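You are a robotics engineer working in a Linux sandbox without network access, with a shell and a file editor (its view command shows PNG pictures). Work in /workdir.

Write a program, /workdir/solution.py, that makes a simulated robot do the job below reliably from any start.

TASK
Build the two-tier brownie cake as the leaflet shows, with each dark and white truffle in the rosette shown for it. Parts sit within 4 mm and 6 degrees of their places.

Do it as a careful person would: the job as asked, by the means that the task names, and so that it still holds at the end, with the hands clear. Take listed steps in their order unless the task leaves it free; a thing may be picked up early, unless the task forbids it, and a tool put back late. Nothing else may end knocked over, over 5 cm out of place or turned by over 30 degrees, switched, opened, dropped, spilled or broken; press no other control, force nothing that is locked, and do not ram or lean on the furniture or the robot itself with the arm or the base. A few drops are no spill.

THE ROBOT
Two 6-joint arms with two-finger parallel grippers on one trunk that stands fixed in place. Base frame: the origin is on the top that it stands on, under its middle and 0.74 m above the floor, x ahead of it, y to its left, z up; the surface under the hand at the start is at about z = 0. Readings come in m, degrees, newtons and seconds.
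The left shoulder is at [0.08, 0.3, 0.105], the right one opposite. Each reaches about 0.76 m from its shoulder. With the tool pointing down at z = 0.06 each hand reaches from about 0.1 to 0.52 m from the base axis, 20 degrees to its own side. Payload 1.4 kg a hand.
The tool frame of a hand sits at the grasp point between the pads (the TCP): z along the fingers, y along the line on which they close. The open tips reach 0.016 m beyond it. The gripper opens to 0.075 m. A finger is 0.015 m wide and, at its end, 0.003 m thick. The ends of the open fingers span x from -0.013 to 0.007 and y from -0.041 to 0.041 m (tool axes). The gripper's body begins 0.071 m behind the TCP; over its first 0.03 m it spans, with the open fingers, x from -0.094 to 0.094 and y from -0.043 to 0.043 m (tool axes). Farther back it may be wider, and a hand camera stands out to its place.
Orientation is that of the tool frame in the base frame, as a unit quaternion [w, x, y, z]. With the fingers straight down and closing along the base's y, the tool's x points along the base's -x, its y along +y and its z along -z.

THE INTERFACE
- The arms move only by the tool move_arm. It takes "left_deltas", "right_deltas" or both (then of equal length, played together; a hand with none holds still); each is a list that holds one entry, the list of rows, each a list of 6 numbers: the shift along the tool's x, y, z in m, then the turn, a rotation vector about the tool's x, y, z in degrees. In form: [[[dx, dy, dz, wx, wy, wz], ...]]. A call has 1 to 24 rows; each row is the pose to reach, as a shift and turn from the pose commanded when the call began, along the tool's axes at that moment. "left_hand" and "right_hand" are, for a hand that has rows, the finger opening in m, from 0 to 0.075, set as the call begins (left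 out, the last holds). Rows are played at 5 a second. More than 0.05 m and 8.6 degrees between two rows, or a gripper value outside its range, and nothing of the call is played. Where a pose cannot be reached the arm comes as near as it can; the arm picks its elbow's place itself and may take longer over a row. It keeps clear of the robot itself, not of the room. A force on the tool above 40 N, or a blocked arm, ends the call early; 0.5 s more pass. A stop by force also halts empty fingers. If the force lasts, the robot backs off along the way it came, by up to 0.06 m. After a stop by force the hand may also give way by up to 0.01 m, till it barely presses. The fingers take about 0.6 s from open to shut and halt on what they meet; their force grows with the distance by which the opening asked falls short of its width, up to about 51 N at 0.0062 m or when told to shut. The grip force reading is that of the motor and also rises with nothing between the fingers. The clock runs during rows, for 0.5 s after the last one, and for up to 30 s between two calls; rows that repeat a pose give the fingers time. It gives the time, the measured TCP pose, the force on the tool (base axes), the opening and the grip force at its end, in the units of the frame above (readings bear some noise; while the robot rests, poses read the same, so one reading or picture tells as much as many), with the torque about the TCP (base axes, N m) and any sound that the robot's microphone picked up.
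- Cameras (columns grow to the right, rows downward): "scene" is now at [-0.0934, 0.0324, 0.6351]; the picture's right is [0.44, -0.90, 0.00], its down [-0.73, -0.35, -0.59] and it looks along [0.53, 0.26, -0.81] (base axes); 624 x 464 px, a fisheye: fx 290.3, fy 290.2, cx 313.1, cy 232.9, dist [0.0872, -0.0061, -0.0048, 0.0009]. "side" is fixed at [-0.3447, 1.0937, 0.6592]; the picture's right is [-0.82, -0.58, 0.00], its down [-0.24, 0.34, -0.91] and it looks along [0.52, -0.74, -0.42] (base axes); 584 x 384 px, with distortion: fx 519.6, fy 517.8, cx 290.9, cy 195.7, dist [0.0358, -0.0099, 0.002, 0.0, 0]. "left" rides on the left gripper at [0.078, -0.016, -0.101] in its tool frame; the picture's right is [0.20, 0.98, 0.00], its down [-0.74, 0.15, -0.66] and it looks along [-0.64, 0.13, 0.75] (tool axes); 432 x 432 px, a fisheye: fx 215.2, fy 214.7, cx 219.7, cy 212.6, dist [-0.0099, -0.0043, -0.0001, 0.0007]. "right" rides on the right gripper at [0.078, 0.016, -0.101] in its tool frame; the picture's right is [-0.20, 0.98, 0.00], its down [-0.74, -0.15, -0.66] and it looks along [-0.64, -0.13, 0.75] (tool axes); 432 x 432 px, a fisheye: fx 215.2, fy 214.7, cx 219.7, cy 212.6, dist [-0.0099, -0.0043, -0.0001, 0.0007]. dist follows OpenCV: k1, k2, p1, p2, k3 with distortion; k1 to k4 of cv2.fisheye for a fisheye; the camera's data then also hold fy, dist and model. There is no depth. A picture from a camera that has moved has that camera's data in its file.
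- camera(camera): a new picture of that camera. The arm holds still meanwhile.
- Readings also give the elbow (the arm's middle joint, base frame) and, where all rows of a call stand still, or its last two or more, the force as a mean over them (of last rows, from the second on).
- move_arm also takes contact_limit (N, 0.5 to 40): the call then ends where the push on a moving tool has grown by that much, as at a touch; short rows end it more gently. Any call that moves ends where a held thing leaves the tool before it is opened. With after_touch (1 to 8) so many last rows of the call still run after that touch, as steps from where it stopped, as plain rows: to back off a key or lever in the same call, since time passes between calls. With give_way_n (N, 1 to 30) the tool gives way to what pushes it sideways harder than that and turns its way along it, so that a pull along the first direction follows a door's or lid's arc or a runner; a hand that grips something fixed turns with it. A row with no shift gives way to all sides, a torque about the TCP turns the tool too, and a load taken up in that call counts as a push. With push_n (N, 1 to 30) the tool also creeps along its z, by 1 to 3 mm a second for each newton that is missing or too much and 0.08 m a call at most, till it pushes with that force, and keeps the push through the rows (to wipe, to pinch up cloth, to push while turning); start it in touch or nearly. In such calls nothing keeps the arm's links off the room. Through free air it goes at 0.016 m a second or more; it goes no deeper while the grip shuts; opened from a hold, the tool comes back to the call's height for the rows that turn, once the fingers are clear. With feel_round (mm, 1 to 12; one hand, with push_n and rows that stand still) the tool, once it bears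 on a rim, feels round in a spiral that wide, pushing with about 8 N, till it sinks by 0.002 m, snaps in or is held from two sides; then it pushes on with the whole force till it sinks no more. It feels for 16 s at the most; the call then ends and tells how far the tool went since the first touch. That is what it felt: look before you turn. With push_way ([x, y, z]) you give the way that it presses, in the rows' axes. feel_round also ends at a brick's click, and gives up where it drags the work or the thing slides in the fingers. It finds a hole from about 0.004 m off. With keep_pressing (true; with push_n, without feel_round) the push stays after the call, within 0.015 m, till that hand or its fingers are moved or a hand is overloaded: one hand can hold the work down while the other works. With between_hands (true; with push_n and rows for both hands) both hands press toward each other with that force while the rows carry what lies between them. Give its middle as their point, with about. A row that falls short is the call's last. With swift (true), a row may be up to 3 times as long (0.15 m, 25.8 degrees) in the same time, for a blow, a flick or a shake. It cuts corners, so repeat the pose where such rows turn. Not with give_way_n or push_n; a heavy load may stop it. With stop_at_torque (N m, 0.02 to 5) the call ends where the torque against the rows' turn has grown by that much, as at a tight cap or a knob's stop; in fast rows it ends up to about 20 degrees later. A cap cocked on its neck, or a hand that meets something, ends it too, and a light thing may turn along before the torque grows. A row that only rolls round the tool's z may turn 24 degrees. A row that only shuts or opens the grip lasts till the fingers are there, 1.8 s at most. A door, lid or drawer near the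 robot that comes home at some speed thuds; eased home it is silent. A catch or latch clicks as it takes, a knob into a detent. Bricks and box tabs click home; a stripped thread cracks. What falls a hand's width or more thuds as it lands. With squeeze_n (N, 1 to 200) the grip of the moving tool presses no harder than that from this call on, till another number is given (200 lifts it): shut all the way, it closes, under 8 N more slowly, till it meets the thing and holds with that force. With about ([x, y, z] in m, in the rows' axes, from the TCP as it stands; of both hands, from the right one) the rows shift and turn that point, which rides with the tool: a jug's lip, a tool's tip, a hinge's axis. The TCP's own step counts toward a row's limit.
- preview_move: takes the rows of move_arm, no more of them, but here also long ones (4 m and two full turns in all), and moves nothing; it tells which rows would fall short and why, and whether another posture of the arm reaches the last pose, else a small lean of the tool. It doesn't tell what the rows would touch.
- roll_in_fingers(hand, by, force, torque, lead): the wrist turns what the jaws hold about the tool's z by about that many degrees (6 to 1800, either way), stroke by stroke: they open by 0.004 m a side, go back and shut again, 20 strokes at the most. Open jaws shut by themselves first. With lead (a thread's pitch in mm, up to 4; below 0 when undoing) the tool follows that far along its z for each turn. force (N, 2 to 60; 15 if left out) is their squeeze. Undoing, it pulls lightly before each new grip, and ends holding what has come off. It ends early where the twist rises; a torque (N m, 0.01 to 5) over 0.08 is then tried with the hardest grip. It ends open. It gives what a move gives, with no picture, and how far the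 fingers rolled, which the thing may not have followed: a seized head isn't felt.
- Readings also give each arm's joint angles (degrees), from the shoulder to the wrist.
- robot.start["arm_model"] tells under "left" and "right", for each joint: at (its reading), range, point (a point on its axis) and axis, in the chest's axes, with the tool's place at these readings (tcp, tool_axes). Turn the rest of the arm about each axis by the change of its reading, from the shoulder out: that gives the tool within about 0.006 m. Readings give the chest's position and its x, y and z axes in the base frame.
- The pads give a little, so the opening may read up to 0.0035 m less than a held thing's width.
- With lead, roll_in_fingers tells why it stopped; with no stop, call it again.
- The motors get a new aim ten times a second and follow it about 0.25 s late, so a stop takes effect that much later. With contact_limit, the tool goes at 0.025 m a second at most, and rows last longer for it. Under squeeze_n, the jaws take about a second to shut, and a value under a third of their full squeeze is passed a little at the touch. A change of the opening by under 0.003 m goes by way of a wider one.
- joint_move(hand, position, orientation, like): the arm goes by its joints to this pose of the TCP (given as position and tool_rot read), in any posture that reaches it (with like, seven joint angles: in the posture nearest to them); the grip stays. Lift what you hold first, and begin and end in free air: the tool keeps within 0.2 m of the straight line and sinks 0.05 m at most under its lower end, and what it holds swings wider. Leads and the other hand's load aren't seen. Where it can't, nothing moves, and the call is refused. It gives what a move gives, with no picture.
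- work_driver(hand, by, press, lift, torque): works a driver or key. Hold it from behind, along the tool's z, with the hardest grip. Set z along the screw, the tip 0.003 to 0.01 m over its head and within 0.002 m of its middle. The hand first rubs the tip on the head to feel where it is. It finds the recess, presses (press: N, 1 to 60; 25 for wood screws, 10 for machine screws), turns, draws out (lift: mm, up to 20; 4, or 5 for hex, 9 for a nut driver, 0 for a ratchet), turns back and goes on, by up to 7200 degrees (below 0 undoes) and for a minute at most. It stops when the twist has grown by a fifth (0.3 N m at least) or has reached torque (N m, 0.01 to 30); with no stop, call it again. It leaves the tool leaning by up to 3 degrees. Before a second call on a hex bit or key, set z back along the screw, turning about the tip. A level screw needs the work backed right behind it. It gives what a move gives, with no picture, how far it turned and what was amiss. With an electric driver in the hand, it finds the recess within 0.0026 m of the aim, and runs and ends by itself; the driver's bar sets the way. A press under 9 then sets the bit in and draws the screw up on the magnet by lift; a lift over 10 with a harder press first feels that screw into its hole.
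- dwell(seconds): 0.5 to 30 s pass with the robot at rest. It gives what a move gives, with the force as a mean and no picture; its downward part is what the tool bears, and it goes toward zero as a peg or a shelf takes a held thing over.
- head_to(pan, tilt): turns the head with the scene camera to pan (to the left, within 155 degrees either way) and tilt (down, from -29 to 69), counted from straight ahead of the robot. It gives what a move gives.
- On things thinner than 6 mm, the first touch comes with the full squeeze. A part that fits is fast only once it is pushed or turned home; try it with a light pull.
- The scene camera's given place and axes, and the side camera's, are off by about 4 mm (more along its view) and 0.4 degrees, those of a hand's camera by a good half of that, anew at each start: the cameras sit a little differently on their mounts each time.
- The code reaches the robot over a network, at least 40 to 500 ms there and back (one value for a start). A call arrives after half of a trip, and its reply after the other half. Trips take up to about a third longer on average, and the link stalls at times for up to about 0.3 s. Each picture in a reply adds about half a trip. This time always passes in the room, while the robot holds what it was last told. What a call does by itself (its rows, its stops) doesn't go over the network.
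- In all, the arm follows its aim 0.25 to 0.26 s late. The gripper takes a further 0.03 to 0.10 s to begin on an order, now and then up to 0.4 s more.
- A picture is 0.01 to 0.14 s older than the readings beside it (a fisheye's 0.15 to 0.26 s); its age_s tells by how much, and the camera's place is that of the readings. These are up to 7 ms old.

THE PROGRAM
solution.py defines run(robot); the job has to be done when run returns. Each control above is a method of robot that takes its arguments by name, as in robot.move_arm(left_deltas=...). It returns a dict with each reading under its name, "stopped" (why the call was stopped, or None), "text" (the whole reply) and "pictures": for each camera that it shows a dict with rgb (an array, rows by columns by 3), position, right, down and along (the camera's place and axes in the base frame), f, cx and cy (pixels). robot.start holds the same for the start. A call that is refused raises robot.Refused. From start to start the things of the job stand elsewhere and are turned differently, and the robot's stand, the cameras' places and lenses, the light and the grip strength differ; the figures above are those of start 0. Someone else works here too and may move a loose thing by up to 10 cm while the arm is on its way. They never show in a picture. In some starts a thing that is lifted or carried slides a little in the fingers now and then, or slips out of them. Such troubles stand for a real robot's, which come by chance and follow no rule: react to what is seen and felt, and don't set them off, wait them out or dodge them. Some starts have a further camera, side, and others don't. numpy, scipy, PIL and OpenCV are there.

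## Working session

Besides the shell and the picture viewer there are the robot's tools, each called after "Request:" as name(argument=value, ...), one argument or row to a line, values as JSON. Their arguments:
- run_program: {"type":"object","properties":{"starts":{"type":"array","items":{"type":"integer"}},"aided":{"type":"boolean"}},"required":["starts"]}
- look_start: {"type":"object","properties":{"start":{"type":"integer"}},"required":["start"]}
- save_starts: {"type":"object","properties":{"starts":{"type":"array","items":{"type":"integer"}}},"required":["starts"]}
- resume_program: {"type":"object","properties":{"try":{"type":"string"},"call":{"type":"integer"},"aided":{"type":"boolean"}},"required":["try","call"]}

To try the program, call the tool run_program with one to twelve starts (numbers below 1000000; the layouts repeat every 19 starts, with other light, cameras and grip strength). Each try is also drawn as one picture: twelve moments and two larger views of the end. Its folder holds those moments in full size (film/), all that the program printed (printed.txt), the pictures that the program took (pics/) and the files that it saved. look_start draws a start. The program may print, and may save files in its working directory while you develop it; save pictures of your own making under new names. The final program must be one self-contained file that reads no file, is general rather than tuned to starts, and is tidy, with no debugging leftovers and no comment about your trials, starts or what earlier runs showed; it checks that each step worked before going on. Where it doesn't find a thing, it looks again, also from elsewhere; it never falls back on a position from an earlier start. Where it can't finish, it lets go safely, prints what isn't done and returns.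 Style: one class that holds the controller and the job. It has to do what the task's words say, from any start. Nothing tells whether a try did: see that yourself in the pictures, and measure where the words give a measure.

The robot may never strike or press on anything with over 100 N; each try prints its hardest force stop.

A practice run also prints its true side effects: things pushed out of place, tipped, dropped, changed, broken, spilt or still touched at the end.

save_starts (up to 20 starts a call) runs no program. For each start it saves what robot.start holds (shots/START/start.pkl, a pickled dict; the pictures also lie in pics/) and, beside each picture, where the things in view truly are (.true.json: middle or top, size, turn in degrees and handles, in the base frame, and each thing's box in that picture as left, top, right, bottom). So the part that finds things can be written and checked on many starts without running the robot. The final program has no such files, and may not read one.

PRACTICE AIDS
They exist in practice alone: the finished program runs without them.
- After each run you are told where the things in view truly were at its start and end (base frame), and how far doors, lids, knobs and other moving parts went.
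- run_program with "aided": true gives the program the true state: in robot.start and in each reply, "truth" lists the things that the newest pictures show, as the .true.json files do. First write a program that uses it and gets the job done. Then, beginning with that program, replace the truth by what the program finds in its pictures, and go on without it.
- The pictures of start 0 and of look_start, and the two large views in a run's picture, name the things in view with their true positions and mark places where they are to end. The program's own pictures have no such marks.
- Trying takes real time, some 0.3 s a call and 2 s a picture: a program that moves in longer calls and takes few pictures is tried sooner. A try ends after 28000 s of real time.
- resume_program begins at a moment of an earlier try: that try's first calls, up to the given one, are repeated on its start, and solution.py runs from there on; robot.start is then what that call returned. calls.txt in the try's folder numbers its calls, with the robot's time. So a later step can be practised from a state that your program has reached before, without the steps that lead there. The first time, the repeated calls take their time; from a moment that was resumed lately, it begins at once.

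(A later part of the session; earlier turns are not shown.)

```bash
cd /workdir && cat src/d_grip.py src/g_handle.py src/h_place.py
```

```text
# ------------------------------------------------------------------ grips

APPROACH = 0.025        # a carried thing comes to rest this far above what it goes into
LETTING_GO = 0.014      # and the fingers open this much wider than it
SEATED = 0.0045         # it is in if it comes to rest no higher than this over its seat
VIEWS = 2
END_ON = 0.0013         # seen from its end, the plaque seems this much farther off than it is
SHADED_TOP = post(12, 78, 110)      # of a held pillar; in the hand's shadow its edge is not to be trusted
AWKWARD = 9.0           # a move that costs more is rather made in two


def easiest(plans):
    return min(filter(None, plans), key=lambda plan: plan.cost, default=None)


def gape(thing):
    """How far the fingers open to go round a thing; on the cake there is less room."""
    return min(thing.kind.width + (LETTING_GO if thing.T[2, 3] > CAKE_TOP / 2 else 0.022), OPEN)


def hover(sort):
    """How far above its grasp the hand is clear of a thing."""
    return max(sort.height - sort.tips + 0.026, 0.045)


def holds(arm, sort):
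    """Whether the shut fingers stand far enough apart to have a thing of this kind between them."""
    return arm.width > max(sort.width - 5 * MM, sort.width / 2)


def waist(T):
    """Where the middle of a truffle comes to rest, however it lies."""
    return pose(carry(T, WAIST[None])[0] * [1, 1, 0] + WAIST)


def centred(grip, sort):
    """The pose in the tool's frame that a thing takes as the flat fingers close on it."""
    if sort is PLAQUE:
        turn = np.cross(grip[:3, 1], [0, np.sign(grip[1, 1]), 0])
    else:
        turn = np.cross(grip[:3, 2], unit(grip[:3, 2] * [1, 0, 1]))
    grip = pose(turn=turn) @ grip
    grip[1, 3] = 0
    return grip


    # -------------------------------------------------------------- planning a move

    def strain(self, arm, poses, heights, opening, but, load=None, shut=None):
        """How awkward these tool poses are, each also raised by the heights; infinite where one cannot be had.

        The load must be clear at the last height, and the fingers, when shut to that width, at the first.
        """
        stack = np.stack([lifted(poses, height) for height in heights], 1)
        q, good = solve(arm, stack)
        good = (good & (q[..., 2] > BENT)).all(1)
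        cost = np.full(len(poses), np.inf)
        if good.any():
            kept = q[good]
            room = self.room(arm, kept, opening, but=but, later=True).min(1)
            if load is not None:
                room = np.minimum(room, self.room(arm, kept[:, -1], opening, load, but, later=True))
            if shut is not None:
                room = np.minimum(room, self.room(arm, kept[:, 0], shut, but=but, later=True))
            reach = np.linalg.norm(poses[good, :2, 3] - arm.points[0, :2], axis=1)
            cost[good] = ((kept[:, 0, 5] / 70) ** 2 + ((kept[:, 0, 4] - 90) / 30) ** 2 + (reach / 0.48) ** 4
                          + (10 - leeway(arm, kept).min(1)).clip(0) / 4 + (BENT + 12 - kept[..., 2].min(1)).clip(0) / 6
                          + (12 - room / MM).clip(0) / 3 + 10 * (room < 2 * MM) + 10 * (leeway(arm, kept).min(1) < 1.5)
                          + np.where(room > 0.5 * MM, 0, np.inf))
        return cost, q[:, -1]

    def grasps(self, thing):
        """The ways to take the thing, the easiest first; they are sought more finely if at first there are none."""
        sort, T, found = thing.kind, thing.T, []
        foot = waist(T)[:3, 3] - WAIST - 4 * MM * UP if thing.fallen else T[:3, 3]
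        for step in (15, 5):
            steps = (180, step * 4 / 15) if sort is PLAQUE or thing.fallen else (step, step * 8 / 15)
            yaws, pitches = np.array(list(product(np.arange(0, 360, steps[0]), np.arange(-48, 73, steps[1])))).T
            rise = sort.tips + (5 * np.cos(pitches * DEG) + 8 * np.abs(np.sin(pitches * DEG))) * MM
            tips = pointing(foot + np.outer(rise, UP), heading(T[:3, 1]) - 90 + yaws, pitches)
            poses, heights = tips @ pose([MM, 0, -11 * MM]), [2 * MM, hover(sort) / 2, hover(sort)]
            for arm in self.arms:
                costs, above = self.strain(arm, poses, heights, gape(thing), [thing], shut=sort.width)
                costs += ((pitches - 8) / 22) ** 2 + 50 * (not arm.calibrated)
                for failure in thing.failed:
                    alike = np.linalg.norm(gap(poses, failure.grasp)[:, 3:], axis=1) < 20 * DEG
                    costs += 10 * (failure.arm is arm) * alike
                found += [Record(cost=costs[k], thing=thing, arm=arm, grasp=poses[k], grip=inverse(poses[k]) @ T,
                                 above=above[k]) for k in np.flatnonzero(np.isfinite(costs))]
            if found:
                break
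        return sorted(found, key=lambda way: way.cost)

    def landings(self, arm, thing, grip, seats, entry):
        """How awkward it is to put the thing, held with this grip, in each of the seats; on the cake it should show."""
        sort, tools = thing.kind, seats @ inverse(grip)
        heights = [6 * MM, entry + 0.01, max(entry + APPROACH, sort.height - sort.tips + 0.008)]
        costs = self.strain(arm, tools, heights, sort.width + LETTING_GO, [thing], self.load(sort, grip), sort.width)[0]
        if entry:
            eyes = carry(lifted(tools, entry + 0.01), LENS + [0, -0.016 * arm.side, 0])[:, 0]
            costs += 2 * hidden(seats[0, :3, 3] + (entry + 0.015) * UP, eyes, self.bodies(thing), 4 * MM)
        return costs

    def plan(self, ways, seats, entry):
        """Of these ways to take a thing, the one that most easily brings it to one of the seats; or None."""
        best, tried = None, set()
        for way in ways:
            grip = way.arm.name, *(way.grip[:3, 0 if way.thing.kind is PLAQUE else 2] * 2).round(1)
            if grip not in tried and not (best and way.cost > best.cost):
                tried.add(grip)
                cost = way.cost + self.landings(way.arm, way.thing, way.grip, seats, entry).min()
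                if cost < (best.cost if best else np.inf):
                    best = Record(**{**vars(way), "cost": cost, "seats": seats})
        return best

    def free_spots(self, thing, near):
        """Poses in which the thing can be left on the table, with room for the fingers: for each spot all its turns."""
        places = table_points(0.045, (0.16, 0.5), (-0.45, 0.46))
        size = np.linalg.norm(thing.kind.balls[:, :2], axis=1).max() + thing.kind.balls[0, 3]
        balls = np.c_[places + 0.01 * UP, np.full(len(places), size)]
        places = places[clearance(balls[:, None], self.bodies(thing)) > 0.035]
        detours = np.linalg.norm(places - [0.3, 0, 0], axis=1) + 0.5 * np.linalg.norm(places - near, axis=1)
        return upright(places[np.argsort(detours)[:16], None], np.arange(0.0, 360, 20))

    def relay(self, thing, seats, entry):
        """The first of two moves by way of the table, for a thing that no grasp takes easily to its seats; or None."""
        best, ways = None, self.grasps(thing)
        for turns in self.free_spots(thing, thing.T[:3, 3]) if ways else []:
            for spots in turns[::2, None] if thing.kind is PLAQUE else [turns]:
                left_there = Record(kind=thing.kind, T=spots[0], failed=[], fallen=False)
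                second = self.plan(self.grasps(left_there), seats, entry)
                first = second and (not best or second.cost < best.cost) and self.plan(ways, spots, 0)
                if first:
                    first.cost = max(first.cost, second.cost)
                    best = easiest([best, first])
            if best and best.cost < AWKWARD / 2:
                break
        return best

    # -------------------------------------------------------------- picking up

    def take_hold(self, plan):
        """Goes to the thing, looking twice on the way, and shuts the fingers on it."""
        arm, thing, sort = plan.arm, plan.thing, plan.thing.kind
        thing.failed.append(plan)
        self.go(arm, plan.above, gape(thing))
        for last in (False, True):
            view = self.look(arm)
            if not last:
                self.review(view)
            T = None if thing.T is None else self.see(view, thing)
            self.tell("see", thing, T)  #DEV
            if T is None and thing.T is not None and (thing.base is None or thing.base.kind in FIXTURES):
                self.put(thing.base or thing, None)
                self.review(view)
            if T is None or np.linalg.norm(gap(T, plan.grasp @ plan.grip)[:3]) > 0.025:
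                raise Trouble(f"the {sort.name} is not where it was")
            shift = carry(T, sort.tips * UP[None])[0] - carry(thing.T, sort.tips * UP[None])[0]
            grasp = pose(shift) @ thing.T @ inverse(plan.grip)
            if self.room(arm, solve(arm, lifted(grasp, 2 * MM), arm.q)[0], gape(thing), but=[thing]) < -2 * MM:
                raise Trouble(f"there is no room round the {sort.name}")
            if not last:
                self.slide(arm, lifted(grasp, hover(sort) - 0.012))
        self.slide(arm, lifted(grasp, 0.008), step=0.008)
        self.creep(arm, grasp)
        self.say("at grasp", gap(self.tool(arm), grasp) * ([1e3] * 3 + [57] * 3), level=2)  #DEV
        grip = centred(inverse(self.tool(arm)) @ T, sort)
        self.set_fingers(arm, 0, rows=7, squeeze_n=sort.squeeze)
        if not holds(arm, sort) or arm.width > sort.width + 3 * MM:
            raise Trouble(f"the fingers did not close on the {sort.name}")
        self.put(thing, None)
        arm.held, arm.grip, arm.taken = thing, grip, grip

    def pick(self, plan):
        arm = plan.arm
        self.take_hold(plan)
        self.slide(arm, lifted(self.tool(arm), 0.02), step=0.005, rest=0, free=False)
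        self.rise(arm, hover(plan.thing.kind) - 0.02)
        self.require_hold(arm)
        plan.thing.failed.pop()

    def require_hold(self, arm):
        if not holds(arm, arm.held.kind):
            raise Trouble(f"the {arm.held.kind.name} has slipped out")

    def see_load(self, view, pressed=False):
        """Measures how the held thing sits between the fingers.

        One camera cannot tell a slide downward from a shift toward it. So the fit keeps close to the grip
        as it was taken, unless the thing has clearly slid, or was pressed on something and may have swung.
        """
        arm, sort = view.arm, view.arm.held.kind
        self.require_hold(arm)
        axes = upright(view.tool[:3, 3], heading(view.tool[:3, 1]) - 90)

        def fit(level, down, swing, shifts, swings=(0,)):
            T = view.tool @ arm.taken
            moves = pose(block(shifts[0], (0,), shifts[1])[:, None], np.outer(swings, [0, DEG, 0])).reshape(-1, 4, 4)
            shade = [placed(SHADED_TOP, T)] if sort is PILLAR else []
            found = match(view, sort, T, spread([level, 0.5, down], [0.6, swing, 0.6]), self.bodies(arm.held) + shade,
                          axes @ moves @ inverse(axes), axes, 0.6 * MM)
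            self.say("  load", gap(inverse(axes) @ found.T, inverse(axes) @ T) * ([1e3] * 3 + [57] * 3), "s%.2f h%.2f w%.1f" % (found.score, found.share, arm.width * 1e3), self.versus(sort, found.T), level=2)  #DEV
            return found

        near = np.arange(-3, 3.1, 0.5)
        best = fit(3, 0.7, 5, (2 * near, [0]), 2 * near) if pressed else fit(1.2, 1, 1.5, (near, [0]))
        if not pressed:
            slid = fit(0.5, 8, 0.5, ([0], np.arange(-20, 0, 0.5)))
            strayed = np.linalg.norm(gap(best.T, view.tool @ arm.taken)[:3]) / MM
            sunk = (view.tool @ arm.taken - slid.T)[2, 3]
            if sunk > 3.5 * MM and slid.score > max(best.score + 0.08 - 0.05 * strayed, 0.5):
                self.say("SLID", (view.tool @ arm.taken - slid.T)[2, 3] * 1e3)  #DEV
                print(f"The {sort.name} has slid in the fingers; allowing for that.")
                best, pressed = slid, True
        if best.score > 0.4:
            arm.grip = inverse(view.tool) @ best.T
            arm.taken = arm.grip if pressed else arm.taken

    def see_sockets(self, arm):
        """Shows the plate's underside to the other hand, to learn how its three sockets are turned."""
        mate, plans = self.other(arm), []
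        for place in block((240, 310), np.array([0, 70, 140]) * arm.side, (230, 260, 290)):
            toward = heading(mate.points[0] - place)
            yaws, pitches = np.array(list(product(toward + 180 + np.arange(-45, 46, 15), (80, 90, 100)))).T
            tools = pointing(place, yaws, pitches) @ pose([0.05, 0, -0.085])
            more, viewing = self.strain(mate, tools, [0], OPEN, [])
            more += ((pitches - 95) / 20) ** 2
            ways, leans, spins = np.array(list(product(toward + np.arange(-75, 76, 25), (15, 28), range(0, 360, 30)))).T
            plates = upright(place, ways) @ pose(turn=np.outer(leans, [0, -DEG, 0])) @ upright([0, 0, 0], spins)
            costs, shown = self.strain(arm, plates @ inverse(arm.grip), [0], arm.width, [], self.load(PLATE, arm.grip))
            slant = np.arccos(plates[:, :3, 2] @ unit(place - (tools @ mate.mount)[:, :3, 3]).T) / DEG
            total = costs[:, None] + more + ((slant - 45).clip(0) / 7) ** 2
            k, m = np.unravel_index(total.argmin(), total.shape)
            self.say("  show", place * 1e3, total[k, m].round(1), slant[k, m].round(), level=3)  #DEV
            plans.append((total[k, m], shown[k], viewing[m]))
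        for cost, shown, viewing in sorted(plans, key=lambda plan: plan[0])[:4]:
            if np.isfinite(cost):
                self.go(arm, shown)
                self.see_load(self.look(arm))
                self.travel(mate, viewing, OPEN)
                view, T = self.look(mate, masked=False), self.tool(arm) @ arm.grip
                shifts, yaws = np.linspace(-8, 8, 13) * MM, np.arange(-60.0, 60, 3)
                moves = upright(np.array(list(product(shifts, shifts, [0])))[:, None], yaws).reshape(-1, 4, 4)
                fit = match(view, SOCKETS, T, spread(4, [1.5, 1.5, 60]), [], T @ moves @ inverse(T), T)
                self.say("sockets", gap(inverse(T) @ fit.T, np.eye(4)) * ([1e3] * 3 + [57] * 3), "s%.2f h%.2f yaw %.1f" % (fit.score, fit.share, heading(fit.T[:3, 0])), self.versus(PLATE, fit.T))  #DEV
                if fit.score > 0.6 and fit.share > 0.6:
                    spin = upright([0, 0, 0], heading((inverse(T) @ fit.T)[:3, 0]))
                    arm.grip, arm.taken = arm.grip @ spin, arm.taken @ spin
                    return
        raise Trouble("the plate's sockets could not be seen")

    # -------------------------------------------------------------- putting in place

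    def seats(self, site):
        self.require(self.the(site.on))
        return self.the(site.on).T @ site.T @ site.spins

    def see_seat(self, view, site, spin):
        """Where this view shows the place of a part, or None."""
        support = self.the(site.on)
        if support is not self.cake:
            self.see(view, self.cake)
        T = self.see(view, support)
        self.tell("see", support, T)  #DEV
        return None if T is None else T @ site.T @ spin

    def place(self, arm, site):
        thing, seats = arm.held, self.seats(site)
        costs = self.landings(arm, thing, arm.grip, seats, site.entry)
        if not np.isfinite(costs.min()):
            self.set_down(arm)
            raise Trouble(f"the {thing.kind.name} cannot be put in place as it was held")
        spin, seat = site.spins[costs.argmin()], seats[costs.argmin()]
        self.go(arm, solve(arm, lifted(seat, site.entry + APPROACH) @ inverse(arm.grip))[0])
        self.require_hold(arm)
        self.unchecked = arm, thing, site, spin
        for attempt, nudge in enumerate(np.vstack([np.zeros((2, 3)), around(3) * 1.5 * MM, around(3, 60) * 2.5 * MM])):
            for last in (False, True):
                view = self.look(arm)
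                self.see_load(view, pressed=attempt > 0 and not last)
                seat = self.see_seat(view, site, spin)
                if seat is None:
                    raise Trouble(f"the {site.on.name} is not where it was")
                if thing.kind is PLAQUE:
                    seat = seat @ pose([-END_ON * np.sign((inverse(seat) @ view.T)[0, 3]), 0, 0])
                goal, foot = pose(nudge) @ lifted(seat, site.entry - 0.003) @ inverse(arm.grip), arm.grip[:3, 3]
                if not last:
                    q = solve(arm, goal, arm.q)[0]
                    self.slide(arm, true_tool(arm, q + np.eye(6)[1] * 0.01 / levers(arm, q, foot)[1, 2]), step=0.005)
            self.line_up(arm, goal, foot, 1.5 if len(site.spins) <= 3 else 8, 0.007)
            self.sink(arm, foot, seat[2, 3] + site.entry - 0.007)
            height = self.lower(arm, seat, site.entry)
            self.say("seat" if height < SEATED else "BLOCKED", (self.tool(arm) @ arm.grip - seat)[:3, 3] * 1e3)  #DEV
            if height < SEATED:
                break
            print(f"The {thing.kind.name} did not go down; lifting it to try again.")
            # It stands on the rim, which tells how high its foot really is in the hand.
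            error = height - site.entry + MM
            sunk = 0.7 * error * (0.003 < abs(error) < 0.009)
            arm.taken = arm.grip = inverse(self.tool(arm)) @ lifted(self.tool(arm) @ arm.grip, -sunk)
            self.slide(arm, lifted(seat, site.entry + 0.012) @ inverse(arm.grip), step=0.005)
        else:
            raise Trouble(f"the {thing.kind.name} does not go in")
        self.let_go(arm, self.the(site.on).T @ site.T @ spin, self.the(site.on))
        self.inspect(arm, thing, site, spin)

    def lower(self, arm, seat, entry):
        """Lowers the load in steps till it bears, wiggling it if it sticks past the rim. Returns its height then."""
        def height():
            return (self.tool(arm) @ arm.grip)[2, 3] - seat[2, 3]

        stalls = 0
        self.say("sunk", (self.tool(arm) @ arm.grip - seat)[:3, 3] * 1e3, level=2)  #DEV
        while -0.002 < height() < entry - 0.0015 and stalls < (2 if height() > 0.0025 else 1):
            before = height()
            goal = lifted(seat, max(before - 0.007, -0.005)) @ inverse(arm.grip)
            if stalls:
                self.say("  wiggle", height() * 1e3)  #DEV
                circle = pose(np.vstack([around(8)] * 2) * 2 * MM) @ goal
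                self.drive(arm, solve(arm, circle, arm.q)[0], rest=0)
            self.slide(arm, goal, step=0.0035, free=False)
            self.say("  down", (self.tool(arm) @ arm.grip - seat)[:3, 3] * 1e3, level=3)  #DEV
            stalls = stalls + 1 if before - height() < 0.002 else 0
        return height()

    def set_down(self, arm, spots=None):
        """Leaves the held thing in the handiest of these poses on the table, or on any free spot."""
        thing, self.unchecked = arm.held, None
        spots = self.free_spots(thing, self.tool(arm)[:3, 3]).reshape(-1, 4, 4) if spots is None else spots
        costs = self.landings(arm, thing, arm.grip, spots, 0)
        if not np.isfinite(costs).any():
            raise Trouble(f"there is no place for the {thing.kind.name} on the table")
        spot = spots[costs.argmin()]
        self.go(arm, solve(arm, lifted(spot, 2 * APPROACH) @ inverse(arm.grip))[0])
        view = self.look(arm)
        self.see_load(view)
        self.review(view)
        if not np.isfinite(self.landings(arm, thing, arm.grip, spot[None], 0)[0]):
            raise Trouble(f"the place for the {thing.kind.name} is no longer free")
        for height in (0.015, 0.007):
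            self.slide(arm, lifted(spot, height) @ inverse(arm.grip), step=0.006)
        if self.lower(arm, spot, APPROACH) > 2 * SEATED:
            raise Trouble(f"the {thing.kind.name} does not come down on the table")
        self.let_go(arm, spot)

    def let_go(self, arm, T, base=None):
        thing = arm.held
        self.set_fingers(arm, 0, rows=1)
        self.require_hold(arm)
        self.put(thing, T, base)
        arm.held = None
        self.set_fingers(arm, thing.kind.width + LETTING_GO, rows=4)
        self.slide(arm, lifted(self.tool(arm), 0.012), step=0.005, rest=0)
        self.rise(arm, thing.kind.height - thing.kind.tips)

    def inspect(self, arm, thing, site, spin):
        """Counts the step as done if the part is seen in its place, from here or else from another side."""
        sort, support, fits = thing.kind, self.the(site.on), []
        self.require(support)
        self.put(thing, support.T @ site.T @ spin, support)
        for turn in (None, 50, -50):
            if turn is not None:
                self.face(arm, thing.T[:3, 3] + sort.height * UP, turn, 20, 0.06)
            view = self.look(arm)
            seat = self.see_seat(view, site, spin)
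            if seat is None:
                continue
            moves = level_moves(view, seat, 0.008)
            fit = match(view, sort, seat, spread([2.5, 2.5, 1.5], 3), self.bodies(thing), moves)
            self.say("CHECK", thing.kind.name, gap(fit.T, seat) * ([1e3] * 3 + [57] * 3), "s%.2f h%.2f" % (fit.score, fit.share), is_filled(view, sort, fit.T), self.versus(thing.kind, seat))  #DEV
            self.unchecked = None
            if fit.score > (0.75 if sort is PILLAR else 0.58) and fit.share > 0.2 and is_filled(view, sort, fit.T):
                if np.linalg.norm(gap(fit.T, seat)[:3]) < 4 * MM and tilt(fit.T) < 5:
                    thing.site = site
                    return
                fits.append(support.T @ site.T @ spin @ inverse(seat) @ fit.T)
        if not self.unchecked:
            self.put(thing, *((fits[-1], support) if fits else (None,)))
        raise Trouble(f"the {sort.name} is not seen in its place")

    def see_along(self, arm, thing):
        """How far the plaque stands along its slot from the middle, as its face shows; 0 where no view does."""
        found = []
        for each, pitch in product((arm, self.other(arm)), (30, 10)):
            turn = (heading(thing.T[:3, 1]) - heading(thing.T[:3, 3] - each.points[0]) + 90) % 180 - 90
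            self.face(each, thing.T[:3, 3] + PLAQUE.height / 2 * UP, turn, pitch, 0.06)
            view = self.look(each)
            seat = self.see_seat(view, thing.site, np.eye(4))
            if seat is not None:
                moves = seat @ pose(block(np.arange(-8, 8.1, 0.5), (0,), (0,))) @ inverse(seat)
                fit = match(view, PLAQUE, seat, spread([4, 1, 1], [3, 0.5, 2]), self.bodies(thing), moves, seat)
                aslant = abs(unit(view.T[:3, 3] - seat[:3, 3]) @ seat[:3, 0])
                self.say("along", each.name, (inverse(seat) @ fit.T)[:3, 3] * 1e3, "s%.2f h%.2f" % (fit.score, fit.share), "eye", (inverse(seat) @ view.T)[:3, 3] * 1e3)  #DEV
                if fit.score > 0.7 and fit.share > 0.4 and aslant < 0.4:
                    found.append((inverse(seat) @ fit.T)[0, 3])
            if len(found) == VIEWS:
                break
        return np.mean(found) if found else 0.0

    def centre_plaque(self, arm, thing):
        """The slot leaves the plaque free along its length; takes hold of it again to slide it to the middle."""
        site = thing.site
        for _ in range(3):
            off = self.see_along(arm, thing)
            ways = self.grasps(thing) if abs(off) > 1.8 * MM else []
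            if not ways:
                return
            self.say("=== SHIFT %.1f" % (off * 1e3), ways[0].arm.name, "pitch", PITCH(ways[0]), "cost %.1f" % ways[0].cost)  #DEV
            arm = ways[0].arm
            self.take_hold(ways[0])
            self.unchecked, seat = (arm, thing, site, np.eye(4)), self.seats(site)[0]
            start = self.tool(arm)  #DEV
            self.creep(arm, pose(1.5 * MM * UP - off * seat[:3, 0]) @ self.tool(arm), free=False)
            self.say("shifted", (self.tool(arm) - start)[:3, 3] @ seat[:3, :3] * 1e3)  #DEV
            self.let_go(arm, seat, self.cake)
            thing.failed.pop()
            self.inspect(*self.unchecked)

    # -------------------------------------------------------------- the job

    def turn_over(self, thing):
        """Tips a fallen truffle so far that, let go, it drops on its base or, from upside down, on its side."""
        tipped = pose(1.37 * WAIST, [0, (30 if tilt(thing.T) > 45 else 60) * DEG, 0]) @ pose(-WAIST)
        ways = self.grasps(thing)
        plan = easiest(self.plan(ways, turns @ tipped, 0) for turns in self.free_spots(thing, thing.T[:3, 3])[:6])
        if plan is None:
            raise Trouble(f"the {thing.kind.name} cannot be turned over")
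        self.say("=== TURN", plan.arm.name, "pitch", PITCH(plan), "cost %.1f" % plan.cost)  #DEV
        self.pick(plan)
        self.set_down(plan.arm, plan.seats)

    def parts_for(self, site):
        """The parts that may go to the site, as far as they can be found, and stood up again if they fell."""
        parts = [thing for thing in self.things if thing.kind is site.kind and thing.site is None]
        if any(thing.T is None for thing in parts):
            self.survey()
        if all(thing.T is None for thing in parts):
            self.search(parts[0])
        parts = [thing for thing in parts if thing.T is not None]
        sound = [thing for thing in parts if not thing.fallen]
        if sound:
            return sound
        for _ in range(4):
            self.see_rest(parts[0])
            if not parts[0].fallen:
                return parts[:1]
            self.turn_over(parts[0])
        raise Trouble(f"the {site.kind.name} does not stay upright")

    def do_step(self, site):
        """Fetches a part for the site and puts it there, or at least brings it nearer."""
        arm = next((arm for arm in self.arms if arm.held), None)
        if arm is None and self.unchecked:
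            return self.inspect(*self.unchecked)
        if arm is None:
            parts, seats = self.parts_for(site), self.seats(site)
            plan = easiest(self.plan(self.grasps(thing), seats, site.entry) for thing in parts)
            if plan is None or plan.cost > AWKWARD:
                first = easiest(self.relay(thing, seats, site.entry) for thing in parts)
                if first and (plan is None or first.cost < plan.cost - 2):
                    self.say("=== RELAY", site.kind.name, first.arm.name, "pitch", PITCH(first), "cost %.1f" % first.cost, first.seats[0, :2, 3] * 1e3)  #DEV
                    self.pick(first)
                    return self.set_down(first.arm, first.seats)
            if plan is None:
                raise Trouble(f"no {site.kind.name} can be taken to its place")
            self.say("===", site.kind.name, plan.arm.name, "pitch", PITCH(plan), "cost %.1f" % plan.cost)  #DEV
            arm = plan.arm
            self.pick(plan)
        if site.kind is PLATE:
            self.see_sockets(arm)
        self.place(arm, site)
        if site.kind is PLAQUE:
            self.centre_plaque(arm, self.the(PLAQUE))

    def recover(self):
        """After trouble: frees the hands of what they do not hold, raises them and looks over the table."""
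        for arm in self.arms:
            self.set_fingers(arm, 0 if arm.held else arm.opening, rows=2)
            if arm.held and not holds(arm, arm.held.kind):
                arm.held.fallen, arm.held = arm.held.kind in TRUFFLES, None
            if not arm.held and arm.opening == 0:
                self.set_fingers(arm, arm.width + LETTING_GO)
            if self.room_now(arm, arm.q) < 0.01:
                self.rise(arm, 0.04)
            if arm.calibrated and self.missing():
                self.review(self.look(arm))
        self.survey()

    def undone(self):
        return [site for site in STEPS if not any(thing.site is site for thing in self.things)]

    def build(self):
        self.call("head_to", pan=0, tilt=54)
        tries, upset = 0, True
        while self.undone() and tries < 10:
            site = self.undone()[0]
            try:
                if upset:
                    self.recover()
                for arm in self.arms:
                    if not arm.calibrated and arm.lessons < 3:
                        self.require(self.cake)
                        self.calibrate(arm)
                    if arm.held and tries % 4 == 3:
                        self.set_down(arm)
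                self.do_step(site)
                upset = False
            except Trouble as trouble:
                self.say("TROUBLE", trouble)  #DEV
                print(f"Looking again, as {trouble}.")
                upset = True
            tries = tries + 1 if any(site is one for one in self.undone()) else 0
        self.finish()

    def finish(self):
        """Leaves what is still held on the table, takes the hands away and tells what is not done."""
        for arm, _ in product(self.arms, range(3)):
            try:
                if arm.held:
                    self.set_down(arm)
                self.park(arm)
            except Trouble as trouble:
                print("While clearing away:", trouble)
        if self.undone():
            print("Not done:", ", ".join(site.kind.name for site in self.undone()))
```

```bash
cd /workdir && cat src/b_kinds.py src/e_motion.py
```

```text
# ------------------------------------------------------------------ the things
# A thing's frame is at the middle of its foot. The cake's -y side has the plaque's slot.

# Colours as ranges of brightness, redness and yellowness, all measured against the grey table.
GREY = (0.3, 2.0), (-0.025, 0.005), (-0.025, 0.01)
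TAN = (0.35, 1.3), (0.16, 0.5), (0.17, 0.5)
GLAZE = (0.1, 0.5), (0.11, 0.28), (-0.02, 0.1)
BROWN = (0.15, 0.5), (0.17, 0.35), (0.04, 0.16)
BITTER = (0.05, 0.5), (0.05, 0.15), (-0.02, 0.06)
MILK = (0.25, 0.8), (0.28, 0.45), (0.12, 0.27)
CREAM = (0.65, 1.9), (0.02, 0.08), (0.07, 0.15)
ICING = (0.7, 1.8), (0.05, 0.16), (0.1, 0.22)
PLASTIC = (1.5, 2.4), (-0.015, 0.02), (-0.005, 0.03)
PRINT = (0.7, 2.2), (0.025, 0.07), (0.035, 0.08)
PINK = (0.3, 1.3), (0.3, 1.0), (-0.45, -0.08)

CAKE_TOP = 52 * MM
ROSETTES = around(6) * 75.8 * MM
HOLES = around(3, 90) * 32.9 * MM
SLOT = np.array([0, -86.4 * MM, 0])


def kind(name, outlines, bodies, height, patches=(), ring=None, yaws=(0,), balls=None, width=0.0, tips=0.0, squeeze=10):
    """What a kind of thing looks like and how it is held.

    outlines are convex sets of points, each with the sign of the step in brightness out across its rim (0: any).
    patches are points on the thing with their colour; the points of the ring lack the first patch's colour.
    width is the part between the fingers, tips how high over the foot they end, squeeze their force.
    """
    return Record(name=name, outlines=outlines, bodies=bodies, height=height * MM, patches=patches, ring=ring,
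                  screens=[], yaws=np.array(yaws, float), balls=balls, width=width * MM, tips=tips * MM,
                  squeeze=squeeze)


def rod(name, radius, length, bevel, colour, sign, **grip):
    shape = lathe((radius - bevel, 0), (radius, bevel), (radius, length - bevel), (radius - bevel, length))
    return kind(name, [(shape, sign)], [post(radius, 0, length)], length,
                [(block((0,), (0,), np.linspace(0.4, 0.9, 5) * length), colour)],
                balls=beads(radius, (0, 0, radius), (0, 0, length - radius)), width=2 * radius, **grip)


def truffle(name, colour):
    shape = lathe((11.3, 0), (11.9, 8), (11.9, 12), (11.4, 15.6), (10.1, 18.3), (8, 20.3), (5, 21.7), (0, 22.4))
    return kind(name, [(shape, 0)], [post(12, 0, 22)], 22, [(lathe((8.5, 11), sides=8), colour)],
                lathe((21, 11), sides=8), balls=beads(12, (0, 0, 11)), width=24, tips=10, squeeze=8)


def layer(name, height, hole, colour, *edges):
    outlines = [(lathe((29.7, 0), (29.7, height)), 0), (lathe((hole, height)), 1),
                *(edges or [(lathe((29.7, height)), 0)])]
    return kind(name, outlines, [post(29.7, 0, height)], height, [(lathe((13, height), (23, height), sides=7), colour)],
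                lathe((47, height / 2), sides=10), balls=hoop(29.7, height / 2, height / 2), width=59, tips=5)


CAKE = kind("cake", [], [post(118, 0, 4), post(100, 0, 53.5), solid(block((-18, 18), (-95, -78), (50, 61)))]
            + [placed(post(19, 50, 61), pose(place)) for place in ROSETTES], 61,
            [(np.vstack([lathe((48, 52), sides=6), around(6, 30)[[0, 1, 2, 3, 5]] * 0.086 + CAKE_TOP * UP]), GLAZE),
             (np.vstack([lathe((15.6, 59), sides=4) + place for place in ROSETTES]), TAN),
             (block((-10, 0, 10), (-92.5, -80), (60,)), TAN)], lathe((150, 20), sides=10), range(0, 360, 6))
RACK = kind("pillar rack", [(slab((-20.3, 20.3), (-69, 69), zs), 0) for zs in ((0, 23), (23,))],
            [solid(block((-20.3, 20.3), (-69, 69), (0, 23)))], 23, [(block((-13, 13), (-61, -23, 23, 61), (23,)), TAN)],
            np.vstack([block((-42, 42), (-50, 0, 50), (12,)), block((-10, 10), (-88, 88), (12,))]), range(-90, 90, 10))
HOLDER = kind("candle holder", [(slab((-20.1, 20.1), ys, zs), 0) for ys, zs in (
                  ((-72.2, 20), (0, 2)), ((-20.2, 20), (0, 18.2)), ((-20.2, 20), (18.2,)))],
              [solid(block((-20.1, 20.1), (-20.2, 20), (0, 18.2))), solid(block((-9, 9), (-69, -29), (0, 13)))], 20,
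              [(np.vstack([block((-13, 13), (-13, 13), (18,)), block((-13, 13), (-64, -36), (4,))]), TAN),
               (block((0,), (0,), (45, 55, 65)), PINK)],
              np.vstack([block((-42, 42), (-55, 5), (10,)), block((-10, 10), (-92, 40), (10,))]), range(0, 360, 12))
SLOPE = pose(turn=[0, -60 * DEG, 0])
LEAFLET = kind("leaflet", [(carry(SLOPE, block((2, 303), (-210, 210), (0,))), 0)],
               [solid(np.vstack([block((0, 200), (-210, 210), (0,)), block((152,), (-210, 210), (263,))]))], 263,
               [(carry(SLOPE, np.vstack([block((18, 280), (-130, 0, 130), (0,)),
                                         block((18, 90, 180, 280), (-194, 194), (0,))])), PRINT)],
               carry(SLOPE, np.vstack([block((-18, 325), (-170, -60, 60, 170), (0,)),
                                       block((20, 130, 240), (-230, 230), (0,))])),
               range(-48, 49, 4))
PILLAR = rod("pillar", 7.5, 95, 1.5, PLASTIC, -1, tips=56, squeeze=15)
CANDLE = rod("candle", 5, 70, 0.3, PINK, 0, tips=38)
DARK = truffle("dark truffle", BITTER)
WHITE = truffle("white truffle", CREAM)
TRUFFLES = DARK, WHITE
PIPING = lathe((14.5, 7.5), (16.5, 8), sides=36)        # the top of the rosette round a truffle
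# How a truffle may lie about its middle after a fall: upright, upside down, on its side or on its shoulder.
WAIST = 11.5 * MM * UP
RESTS = np.array([upright([0, 0, 0], yaw) @ pose(turn=[0, lean * DEG, 0]) @ pose(-WAIST)
                  for lean, yaw in [(0, 0), (180, 0), *product((90, 139), range(0, 360, 30))]])
TABLET = block((-17, 17), (-2.5, 2.5), (0, 36))
PLAQUE = kind("plaque", [(TABLET, 0)], [solid(TABLET)], 36,
              [(block((-11, 0, 11), (0,), (14, 31)), MILK)], width=5, tips=19,
              balls=np.vstack([beads(2.5, (-14.5, 0, z), (14.5, 0, z)) for z in (2.5, 18, 33.5)]))
PLATE = kind("tier plate", [(lathe((49.3, 10), (49.3, 14)), 0), (lathe((4.7, 14), (4.7, 60), (3.5, 62)), 0)],
             [post(50, 0, 14), post(4.7, 14, 62)], 62, [(lathe((22, 14), (41, 14), sides=8), PLASTIC)],
             lathe((64, 10), sides=12), balls=np.vstack([hoop(50, 7, 7), hoop(30, 7, 7)]),
             width=9.5, tips=22, squeeze=20)
SOCKETS = kind("sockets", [(lathe((8.3, 3)) + hole, 1) for hole in HOLES], [], 10)
BROWNIE = layer("brownie layer", 20, 6, BROWN)
COFFEE = layer("coffee sponge layer", 20, 6, TAN)
ICED = layer("iced top layer", 25.3, 7.4, ICING, (lathe((29.6, 16), (29.6, 24.7)), 0), (lathe((28.4, 25.7)), -1))

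# What stands on the table, large things first, and what stands in the rack and the holder.
LOOSE = [LEAFLET, CAKE, RACK, HOLDER, PLATE, COFFEE, ICED, BROWNIE] + [WHITE, DARK] * 3
STORED = ([(PILLAR, RACK, pose([0, y * MM, 4 * MM])) for y in (-45, 0, 45)]
          + [(CANDLE, HOLDER, pose(4 * MM * UP)), (PLAQUE, HOLDER, upright([0, -49.5 * MM, 4 * MM], -90))])
FIXTURES = RACK, HOLDER
# Screens are what may hide a thing's own outline: its other parts, and what is stored in it.
PLATE.screens, HOLDER.screens = ([placed(body, pose(), -1.2 * MM) for body in sort.bodies] for sort in (PLATE, HOLDER))
for part, store, seat in STORED:
    store.screens += [placed(body, seat, 1.5 * MM) for body in part.bodies]
LOST = np.array([0.05, 0.05, 0.5])     # doubt about x, y and yaw of a thing that may have been moved


def site(sort, on, place, entry, yaws=range(0, 360, 15)):
    """Where a part belongs on the thing it goes on, how far above that it first meets it, and its turns there."""
    return Record(kind=sort, on=on, T=pose(place), entry=entry * MM, spins=upright([0, 0, 0], np.array(yaws, float)))


PILLAR_DEPTH = 35.5
# The leaflet's steps in their order. White and dark truffles take turns; the plaque's writing faces outward.
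STEPS = ([site(PILLAR, CAKE, hole + (CAKE_TOP - PILLAR_DEPTH * MM) * UP, PILLAR_DEPTH) for hole in HOLES]
         + [site(sort, CAKE, place + CAKE_TOP * UP, 7.5) for sort, place in zip([WHITE, DARK] * 3, ROSETTES)]
         + [site(PLAQUE, CAKE, SLOT + CAKE_TOP * UP, 9, [0]),
            site(PLATE, CAKE, 102 * MM * UP, 9.5, [0, 120, 240]),
            site(BROWNIE, PLATE, 14 * MM * UP, 48),
            site(COFFEE, PLATE, 34 * MM * UP, 28),
            site(ICED, PLATE, 54 * MM * UP, 8),
            site(CANDLE, ICED, 8 * MM * UP, 17.5)])

# ------------------------------------------------------------------ the controller and the job

class Trouble(Exception):
    """A step did not work; the caller looks again and tries anew."""


class CakeBuilder:
    def __init__(self, robot):
        self.robot = robot
        self.random = np.random.default_rng(0)
        self.arms = [make_arm(name, robot.start) for name in ("left", "right")]
        self.note(robot.start)
        self.scene_errors = np.zeros(6)
        self.things = [Record(kind=sort, base=None) for sort in LOOSE]
        self.things += [Record(kind=sort, base=self.the(on), local=local, home=(self.the(on), local))
                        for sort, on, local in STORED]
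        self.cake = self.the(CAKE)
        doubts = [ARM_DOUBT, ARM_DOUBT, spread(5, 0.45)] + [LOST] * len(self.things)
        self.doubt = np.diag(np.concatenate(doubts) ** 2)
        slots = np.split(np.arange(len(self.doubt)), np.cumsum([len(part) for part in doubts]))
        self.arms[0].slots, self.arms[1].slots, self.scene_slots = slots[:3]
        for thing, own in zip(self.things, slots[3:]):
            vars(thing).update(slots=own, T=None, last=None, site=None, failed=[], fallen=False)
        self.greys = {}
        self.unchecked = None       # a part that may be in its place but has not been seen there

    # -------------------------------------------------------------- where the things are

    def the(self, sort):
        return next(thing for thing in self.things if thing.kind is sort)

    def is_held(self, thing):
        return any(thing is arm.held for arm in self.arms)

    def missing(self):
        return [thing for thing in self.things if thing.T is None and thing.base is None and not self.is_held(thing)]

    def put(self, thing, T, base=None):
        """Notes a thing's new pose, on the table or on a base that it then moves with; None if it is not known."""
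        thing.last = thing.last if thing.T is None else thing.T[:3, 3]
        thing.T, thing.base, thing.site = T, base, None
        thing.local = None if base is None else inverse(base.T) @ T
        self.doubt[thing.slots] = self.doubt[:, thing.slots] = 0
        self.doubt[thing.slots, thing.slots] = LOST ** 2
        self.settle()

    def settle(self):
        for thing in self.things:
            if thing.base is not None:
                thing.T = None if thing.base.T is None else thing.base.T @ thing.local

    def bodies(self, *but):
        """All things whose place is known, those in a hand too."""
        poses = [(thing, thing.T) for thing in self.things if thing.T is not None]
        poses += [(arm.held, self.tool(arm) @ arm.grip) for arm in self.arms if arm.held]
        return [placed(body, T) for thing, T in poses if not any(thing is one for one in but)
                for body in thing.kind.bodies]

    def around_it(self, thing):
        """The bodies that may hide a thing, apart from its own screens."""
        return self.bodies(thing, *[part for part in self.things if part.base is thing and thing.kind in FIXTURES])

    # -------------------------------------------------------------- readings

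    def call(self, control, **arguments):
        try:
            reply = getattr(self.robot, control)(**arguments)
        except self.robot.Refused as refusal:
            raise Trouble(f"{control} was refused: {refusal}") from None
        self.note(reply)
        return reply

    def note(self, reply):
        """Takes the motors' angles from the joint readings, refined by the tool's pose; both are rounded."""
        for arm in self.arms:
            if f"{arm.name}_position" in reply:
                turn = Rotation.from_quat(np.roll(reply[f"{arm.name}_tool_rot"], -1)).as_rotvec()
                arm.reading = pose(reply[f"{arm.name}_position"], turn)
                arm.angles = list(reply[f"{arm.name}_joint angles"])
                arm.width, arm.force = reply[f"{arm.name}_grip_width"], reply[f"{arm.name}_grip_force"]
                angles, grain = np.array(arm.angles)[JOINTS], spread(0.05, 0.035)
                effect, miss = levers(arm, angles) / grain, gap(arm.reading, read_tool(arm, angles)) / grain
                self.locate(arm, angles + np.linalg.solve(effect @ effect.T + np.eye(6) / 0.04 ** 2, effect @ miss))

    def locate(self, arm, motors):
        """The links follow the motors only once the play between them is taken up."""
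        arm.motors = motors
        arm.aim = arm.aim if arm.synced else motors
        arm.q = arm.q.clip(motors - PLAY, motors + PLAY)

    def tool(self, arm):
        return true_tool(arm, arm.q)

    def other(self, arm):
        return self.arms[arm is self.arms[0]]

    # -------------------------------------------------------------- moving

    def sync(self, arm):
        """Rows count from the pose last commanded; a move by joints makes that pose known."""
        aim = arm.motors
        T = read_tool(arm, aim)
        self.call("joint_move", hand=arm.name, position=T[:3, 3].tolist(), like=arm.angles,
                  orientation=np.roll(Rotation.from_matrix(T[:3, :3]).as_quat(), 1).tolist())
        arm.aim, arm.synced = aim, True

    def play(self, arm, aims, opening=None, **options):
        """Sends the motors through these aims, one row each, or more where a step is long."""
        if opening is not None:
            arm.opening = float(np.clip(opening, 0, OPEN))
            options[f"{arm.name}_hand"] = arm.opening
        aims = np.vstack([arm.aim, aims])
        poses = read_tool(arm, aims)
        steps = gap(poses[1:], poses[:-1])
        counts = 1 + (np.linalg.norm(steps.reshape(-1, 2, 3), axis=2) / [0.046, 0.14]).max(1)
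        aims = np.vstack([np.linspace(a, b, int(n) + 1)[1:] for a, b, n in zip(aims, aims[1:], counts)])
        for first in range(0, len(aims), 24):
            part = aims[first:first + 24]
            rows = gap(inverse(read_tool(arm, arm.aim)) @ read_tool(arm, part), np.eye(4)) / ([1] * 3 + [DEG] * 3)
            for aim in part:
                arm.aim, arm.q = aim, arm.q.clip(aim - 2 * FRICTION - PLAY, aim + 2 * FRICTION + PLAY)
            reply = self.call("move_arm", **{f"{arm.name}_deltas": [rows.tolist()]}, **options)
            short = " ".join(str(reply[key]) for key in reply if "out of reach" in key)
            refused = re.findall(r"row (\d+): the arm would meet the robot's body", short)
            arm.refused += [part[int(row) - 1] for row in refused]
            if reply["stopped"] or short:
                arm.aim, arm.synced = arm.motors, False
                raise Trouble(f"the {arm.name} arm stopped: {reply['stopped'] or short}")

    def drive(self, arm, path, rest=3, free=True, **options):
        """Follows the postures, aiming each joint ahead by as much as its friction has lately held it back.

        Only a move that is free of any touch, and comes to rest, tells about the friction.
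        """
        if not arm.synced:
            self.sync(arm)
        last, aims = arm.q, [arm.aim]
        for q in path:
            moving = np.abs(q - last) > 0.05
            arm.way, last = np.where(moving, np.sign(q - last), arm.way), np.where(moving, q, last)
            aims.append(np.where(moving, last + arm.sag + arm.way * (arm.friction + PLAY), aims[-1]))
        self.play(arm, aims[1:] + aims[-1:] * rest, **options)
        if rest and free:
            lag = (arm.aim - arm.motors - arm.sag - arm.way * arm.friction).clip(-0.3, 0.3) * (aims[-1] != aims[0])
            arm.sag = (arm.sag + 0.35 * lag).clip(-0.5, 0.5)
            arm.friction = (arm.friction + 0.2 * lag * arm.way).clip(0.6 * FRICTION, 1.5 * FRICTION)

    def slide(self, arm, goal, step=0.012, **options):
        """Moves the tool straight to the goal."""
        start = self.tool(arm)
        way = gap(goal, start)
        count = int(max(np.linalg.norm(way[:3]) / step, np.linalg.norm(way[3:]) / (4 * DEG))) + 1
        parts = np.linspace(0, 1, count + 1)[1:, None]
        poses = pose(start[:3, 3] + parts * way[:3], parts * way[3:]) @ pose(-start[:3, 3]) @ start
        path, _ = solve(arm, poses, arm.q)
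        if leeway(arm, path).min() < min(-1.5, leeway(arm, arm.q) - 0.5):
            raise Trouble(f"the {arm.name} arm cannot reach there")
        self.drive(arm, path, **options)

    def creep(self, arm, goal, **options):
        """Slides to a goal nearby, and again while the tool comes to rest off it."""
        for _ in range(3):
            self.slide(arm, goal, step=0.004, **options)
            if np.abs(gap(self.tool(arm), goal)[:3]).max() < 1.2 * MM:
                break

    def line_up(self, arm, goal, point, turn_deg, height):
        """Creeps on, that high over the goal, until lowering the shoulder alone takes this point of the tool there.

        A joint that starts jerks, the more so if it has to turn back; so as few of them move as will do.
        """
        grain = spread(0.4, [1.5, 1.5, turn_deg])
        choices = np.array([(a, 1, *b) for a, *b in product((0, 1), repeat=5)])
        for _ in range(6):
            T, effect = self.tool(arm), levers(arm, arm.q, point) / grain
            miss = np.r_[(carry(goal, point[None]) - carry(T, point[None]))[0], gap(goal, T)[3:]] / grain
            steps = miss @ np.linalg.pinv(effect * choices[..., None])
            jerks = np.where(steps * arm.way > 0, 0.06, 0.09 + PLAY / 4) * choices * [1, 0, 1, 1, 1, 1]
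            best = (((miss - steps @ effect) ** 2).sum(1) + jerks ** 2 @ (effect ** 2).sum(1)).argmin()
            self.say("  lu", (miss - miss[2] / effect[1, 2] * effect[1]) * grain * ([1e3] * 3 + [57] * 3), "h %.1f" % (-miss[2] * .4), steps[best], level=3)  #DEV
            if best == 0 or np.linalg.norm(miss - steps[0] @ effect) < 1.5:
                break
            step = steps[best]
            step[1] += height / grain[2] / effect[1, 2]
            step[1] *= abs(step[1]) > 0.25
            self.drive(arm, [arm.q + step])

    def sink(self, arm, point, z):
        """Lowers this point of the tool to the height z by the shoulder alone, which does not stray sideways."""
        drop = z - carry(self.tool(arm), point[None])[0, 2]
        step = np.eye(6)[1] * drop / levers(arm, arm.q, point)[1, 2]
        self.drive(arm, np.linspace(arm.q, arm.q + step, int(abs(drop) / 0.003) + 2)[1:], free=False)

    def set_fingers(self, arm, opening, rows=3, **options):
        """Opens or shuts the fingers with the motors at ease, so that the hand does not spring, and waits for them."""
        if not arm.synced:
            self.sync(arm)
        for count in (rows, 2, 2, 2):
            self.play(arm, [arm.motors + arm.sag] * count, opening, **options)
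            if arm.force > 3 if opening == 0 else abs(arm.width - arm.opening) < 2 * MM:
                break

    # -------------------------------------------------------------- finding a way

    def room(self, arm, q, opening, load=None, but=(), later=False):
        """The least room round the arm in each of the postures q; later, the other arm will be parked."""
        balls = arm_balls(arm, q, opening, load)
        pole = np.minimum(to_line(balls[..., :3], *POLE[:2]) - 0.025, to_line(balls[..., :3], *POLE[1:]) - 0.06)
        room = np.minimum(clearance(balls, self.bodies(arm.held, *but) + [POLE_FOOT]),
                          (np.minimum(balls[..., 2], pole) - balls[..., 3])[..., 2:].min(-1))
        mate = arm_balls(self.other(arm), PARKED if later else self.other(arm).q, OPEN)
        mate, own = mate[mate[:, 3] > 0.012], balls[..., np.r_[:PALM, PALM:balls.shape[-2]:3], :]
        apart = (cdist(own[..., :3].reshape(-1, 3), mate[:, :3]) - mate[:, 3]).min(1)
        apart = apart.reshape(own.shape[:-1]) - own[..., 3]
        return np.min([room, 1.5 * (self_room(arm, q) - 6 * MM), apart.min(-1) - (0.04 if later else 0.025)], 0)

    def load(self, sort, grip):
        return np.c_[carry(grip, sort.balls[:, :3]), sort.balls[:, 3]]

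    def room_now(self, arm, q):
        """The same with the fingers and their load as they are."""
        return self.room(arm, q, arm.width, self.load(arm.held.kind, arm.grip) if arm.held else None)

    def travel(self, arm, goal, opening=None):
        """Takes the arm to the posture goal along the shortest clear way found; the fingers widen only there."""
        load = self.load(arm.held.kind, arm.grip) if arm.held else None
        wider = opening is not None and opening > arm.opening
        weights = np.array([1, 1.2, 1, 0.7, 0.6, 0.5])
        floor = 0.1 if self.missing() else 0.05

        def rooms(path):
            """The room to all that is known, and the height over whatever may stand on the table unknown."""
            balls = arm_balls(arm, path, arm.width, load)[:, WRIST:]
            return np.array([self.room_now(arm, path), (balls[..., 2] - balls[..., 3]).min(1) - floor])

        ends = rooms(np.array([arm.q, goal]))
        if ends[0, 1] < 0:
            raise Trouble(f"there is no room for the {arm.name} arm where it is to go")

        def trace(corners, step):
            run = np.r_[0, np.cumsum(np.linalg.norm(np.diff(corners, axis=0) * weights, axis=1) + 1e-6)]
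            at = run[-1] * step(run[-1])
            return np.stack([np.interp(at, run, column) for column in corners.T], 1), at

        def eased(length):
            return (1 - np.cos(np.linspace(0, np.pi, int(length / 3.2) + 3)[1:])) / 2

        def is_clear(corners, margin):
            for spacing in (8, 1.5):
                path, at = trace(corners, lambda length: np.linspace(0, 1, int(length / spacing) + 2))
                needed = np.minimum(ends[:, :1] + at * 0.8 * MM, ends[:, 1:] + (at[-1] - at) * 0.8 * MM)
                if (rooms(path) < needed.clip(None, margin) - 1.5 * MM).any():
                    return False
            return True

        raises = np.array([[0, -a, a * k, -a * m, 0, 0] for a in (6, 13, 22, 34) for k, m in ((0, 0), (0.7, 0.3))]
                          + [[0] * 6])
        plain = [np.array([arm.q, arm.q + a, goal + b, goal]) for a, b in product(raises, raises)]
        odd = [np.array([arm.q, arm.q + a, (arm.q + goal) / 2 + c, goal + b, goal]) for a, b, c in zip(
            self.random.choice(raises, 150), self.random.choice(raises, 150),
            self.random.normal([0, -25, 10, -15, 0, 0], [25, 15, 20, 20, 10, 20], (150, 6)))]
        for margin, ways in ((0.025, plain), (0.025, odd), (0.012, plain + odd)):
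            ways = [way for way in ways if leeway(arm, way).min() >= min(0, leeway(arm, way[[0, -1]]).min())]
            for way in sorted(ways, key=lambda way: np.linalg.norm(np.diff(way, axis=0) * weights, axis=1).sum()):
                if is_clear(way, margin):
                    self.drive(arm, trace(way, eased)[0], opening=None if wider else opening)
                    if wider:
                        self.play(arm, [arm.aim] * 2, opening)
                    return
        raise Trouble(f"no clear way for the {arm.name} arm")

    def park(self, arm, swing=0):
        """Folds the arm away, raised or swung outward if something tall stands under it."""
        goals = PARKED + [[swing + out, 0, -rise, rise, 0, 0] for out in (0, -25, -50) for rise in (0, 15, 30)]
        goal = goals[self.room_now(arm, goals).clip(None, 0.04).argmax()]
        if np.abs(arm.q - goal).max() > 4:
            self.travel(arm, goal)

    def rise(self, arm, height):
        """Raises the tool straight up or, where that is out of reach, by the shoulder."""
        goal = lifted(self.tool(arm), height)
        if solve(arm, goal, arm.q)[1]:
            self.slide(arm, goal, free=False)
        else:
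            self.sink(arm, np.zeros(3), goal[2, 3])

    def go(self, arm, q, opening=None):
        self.park(self.other(arm))
        self.travel(arm, q, opening)
```

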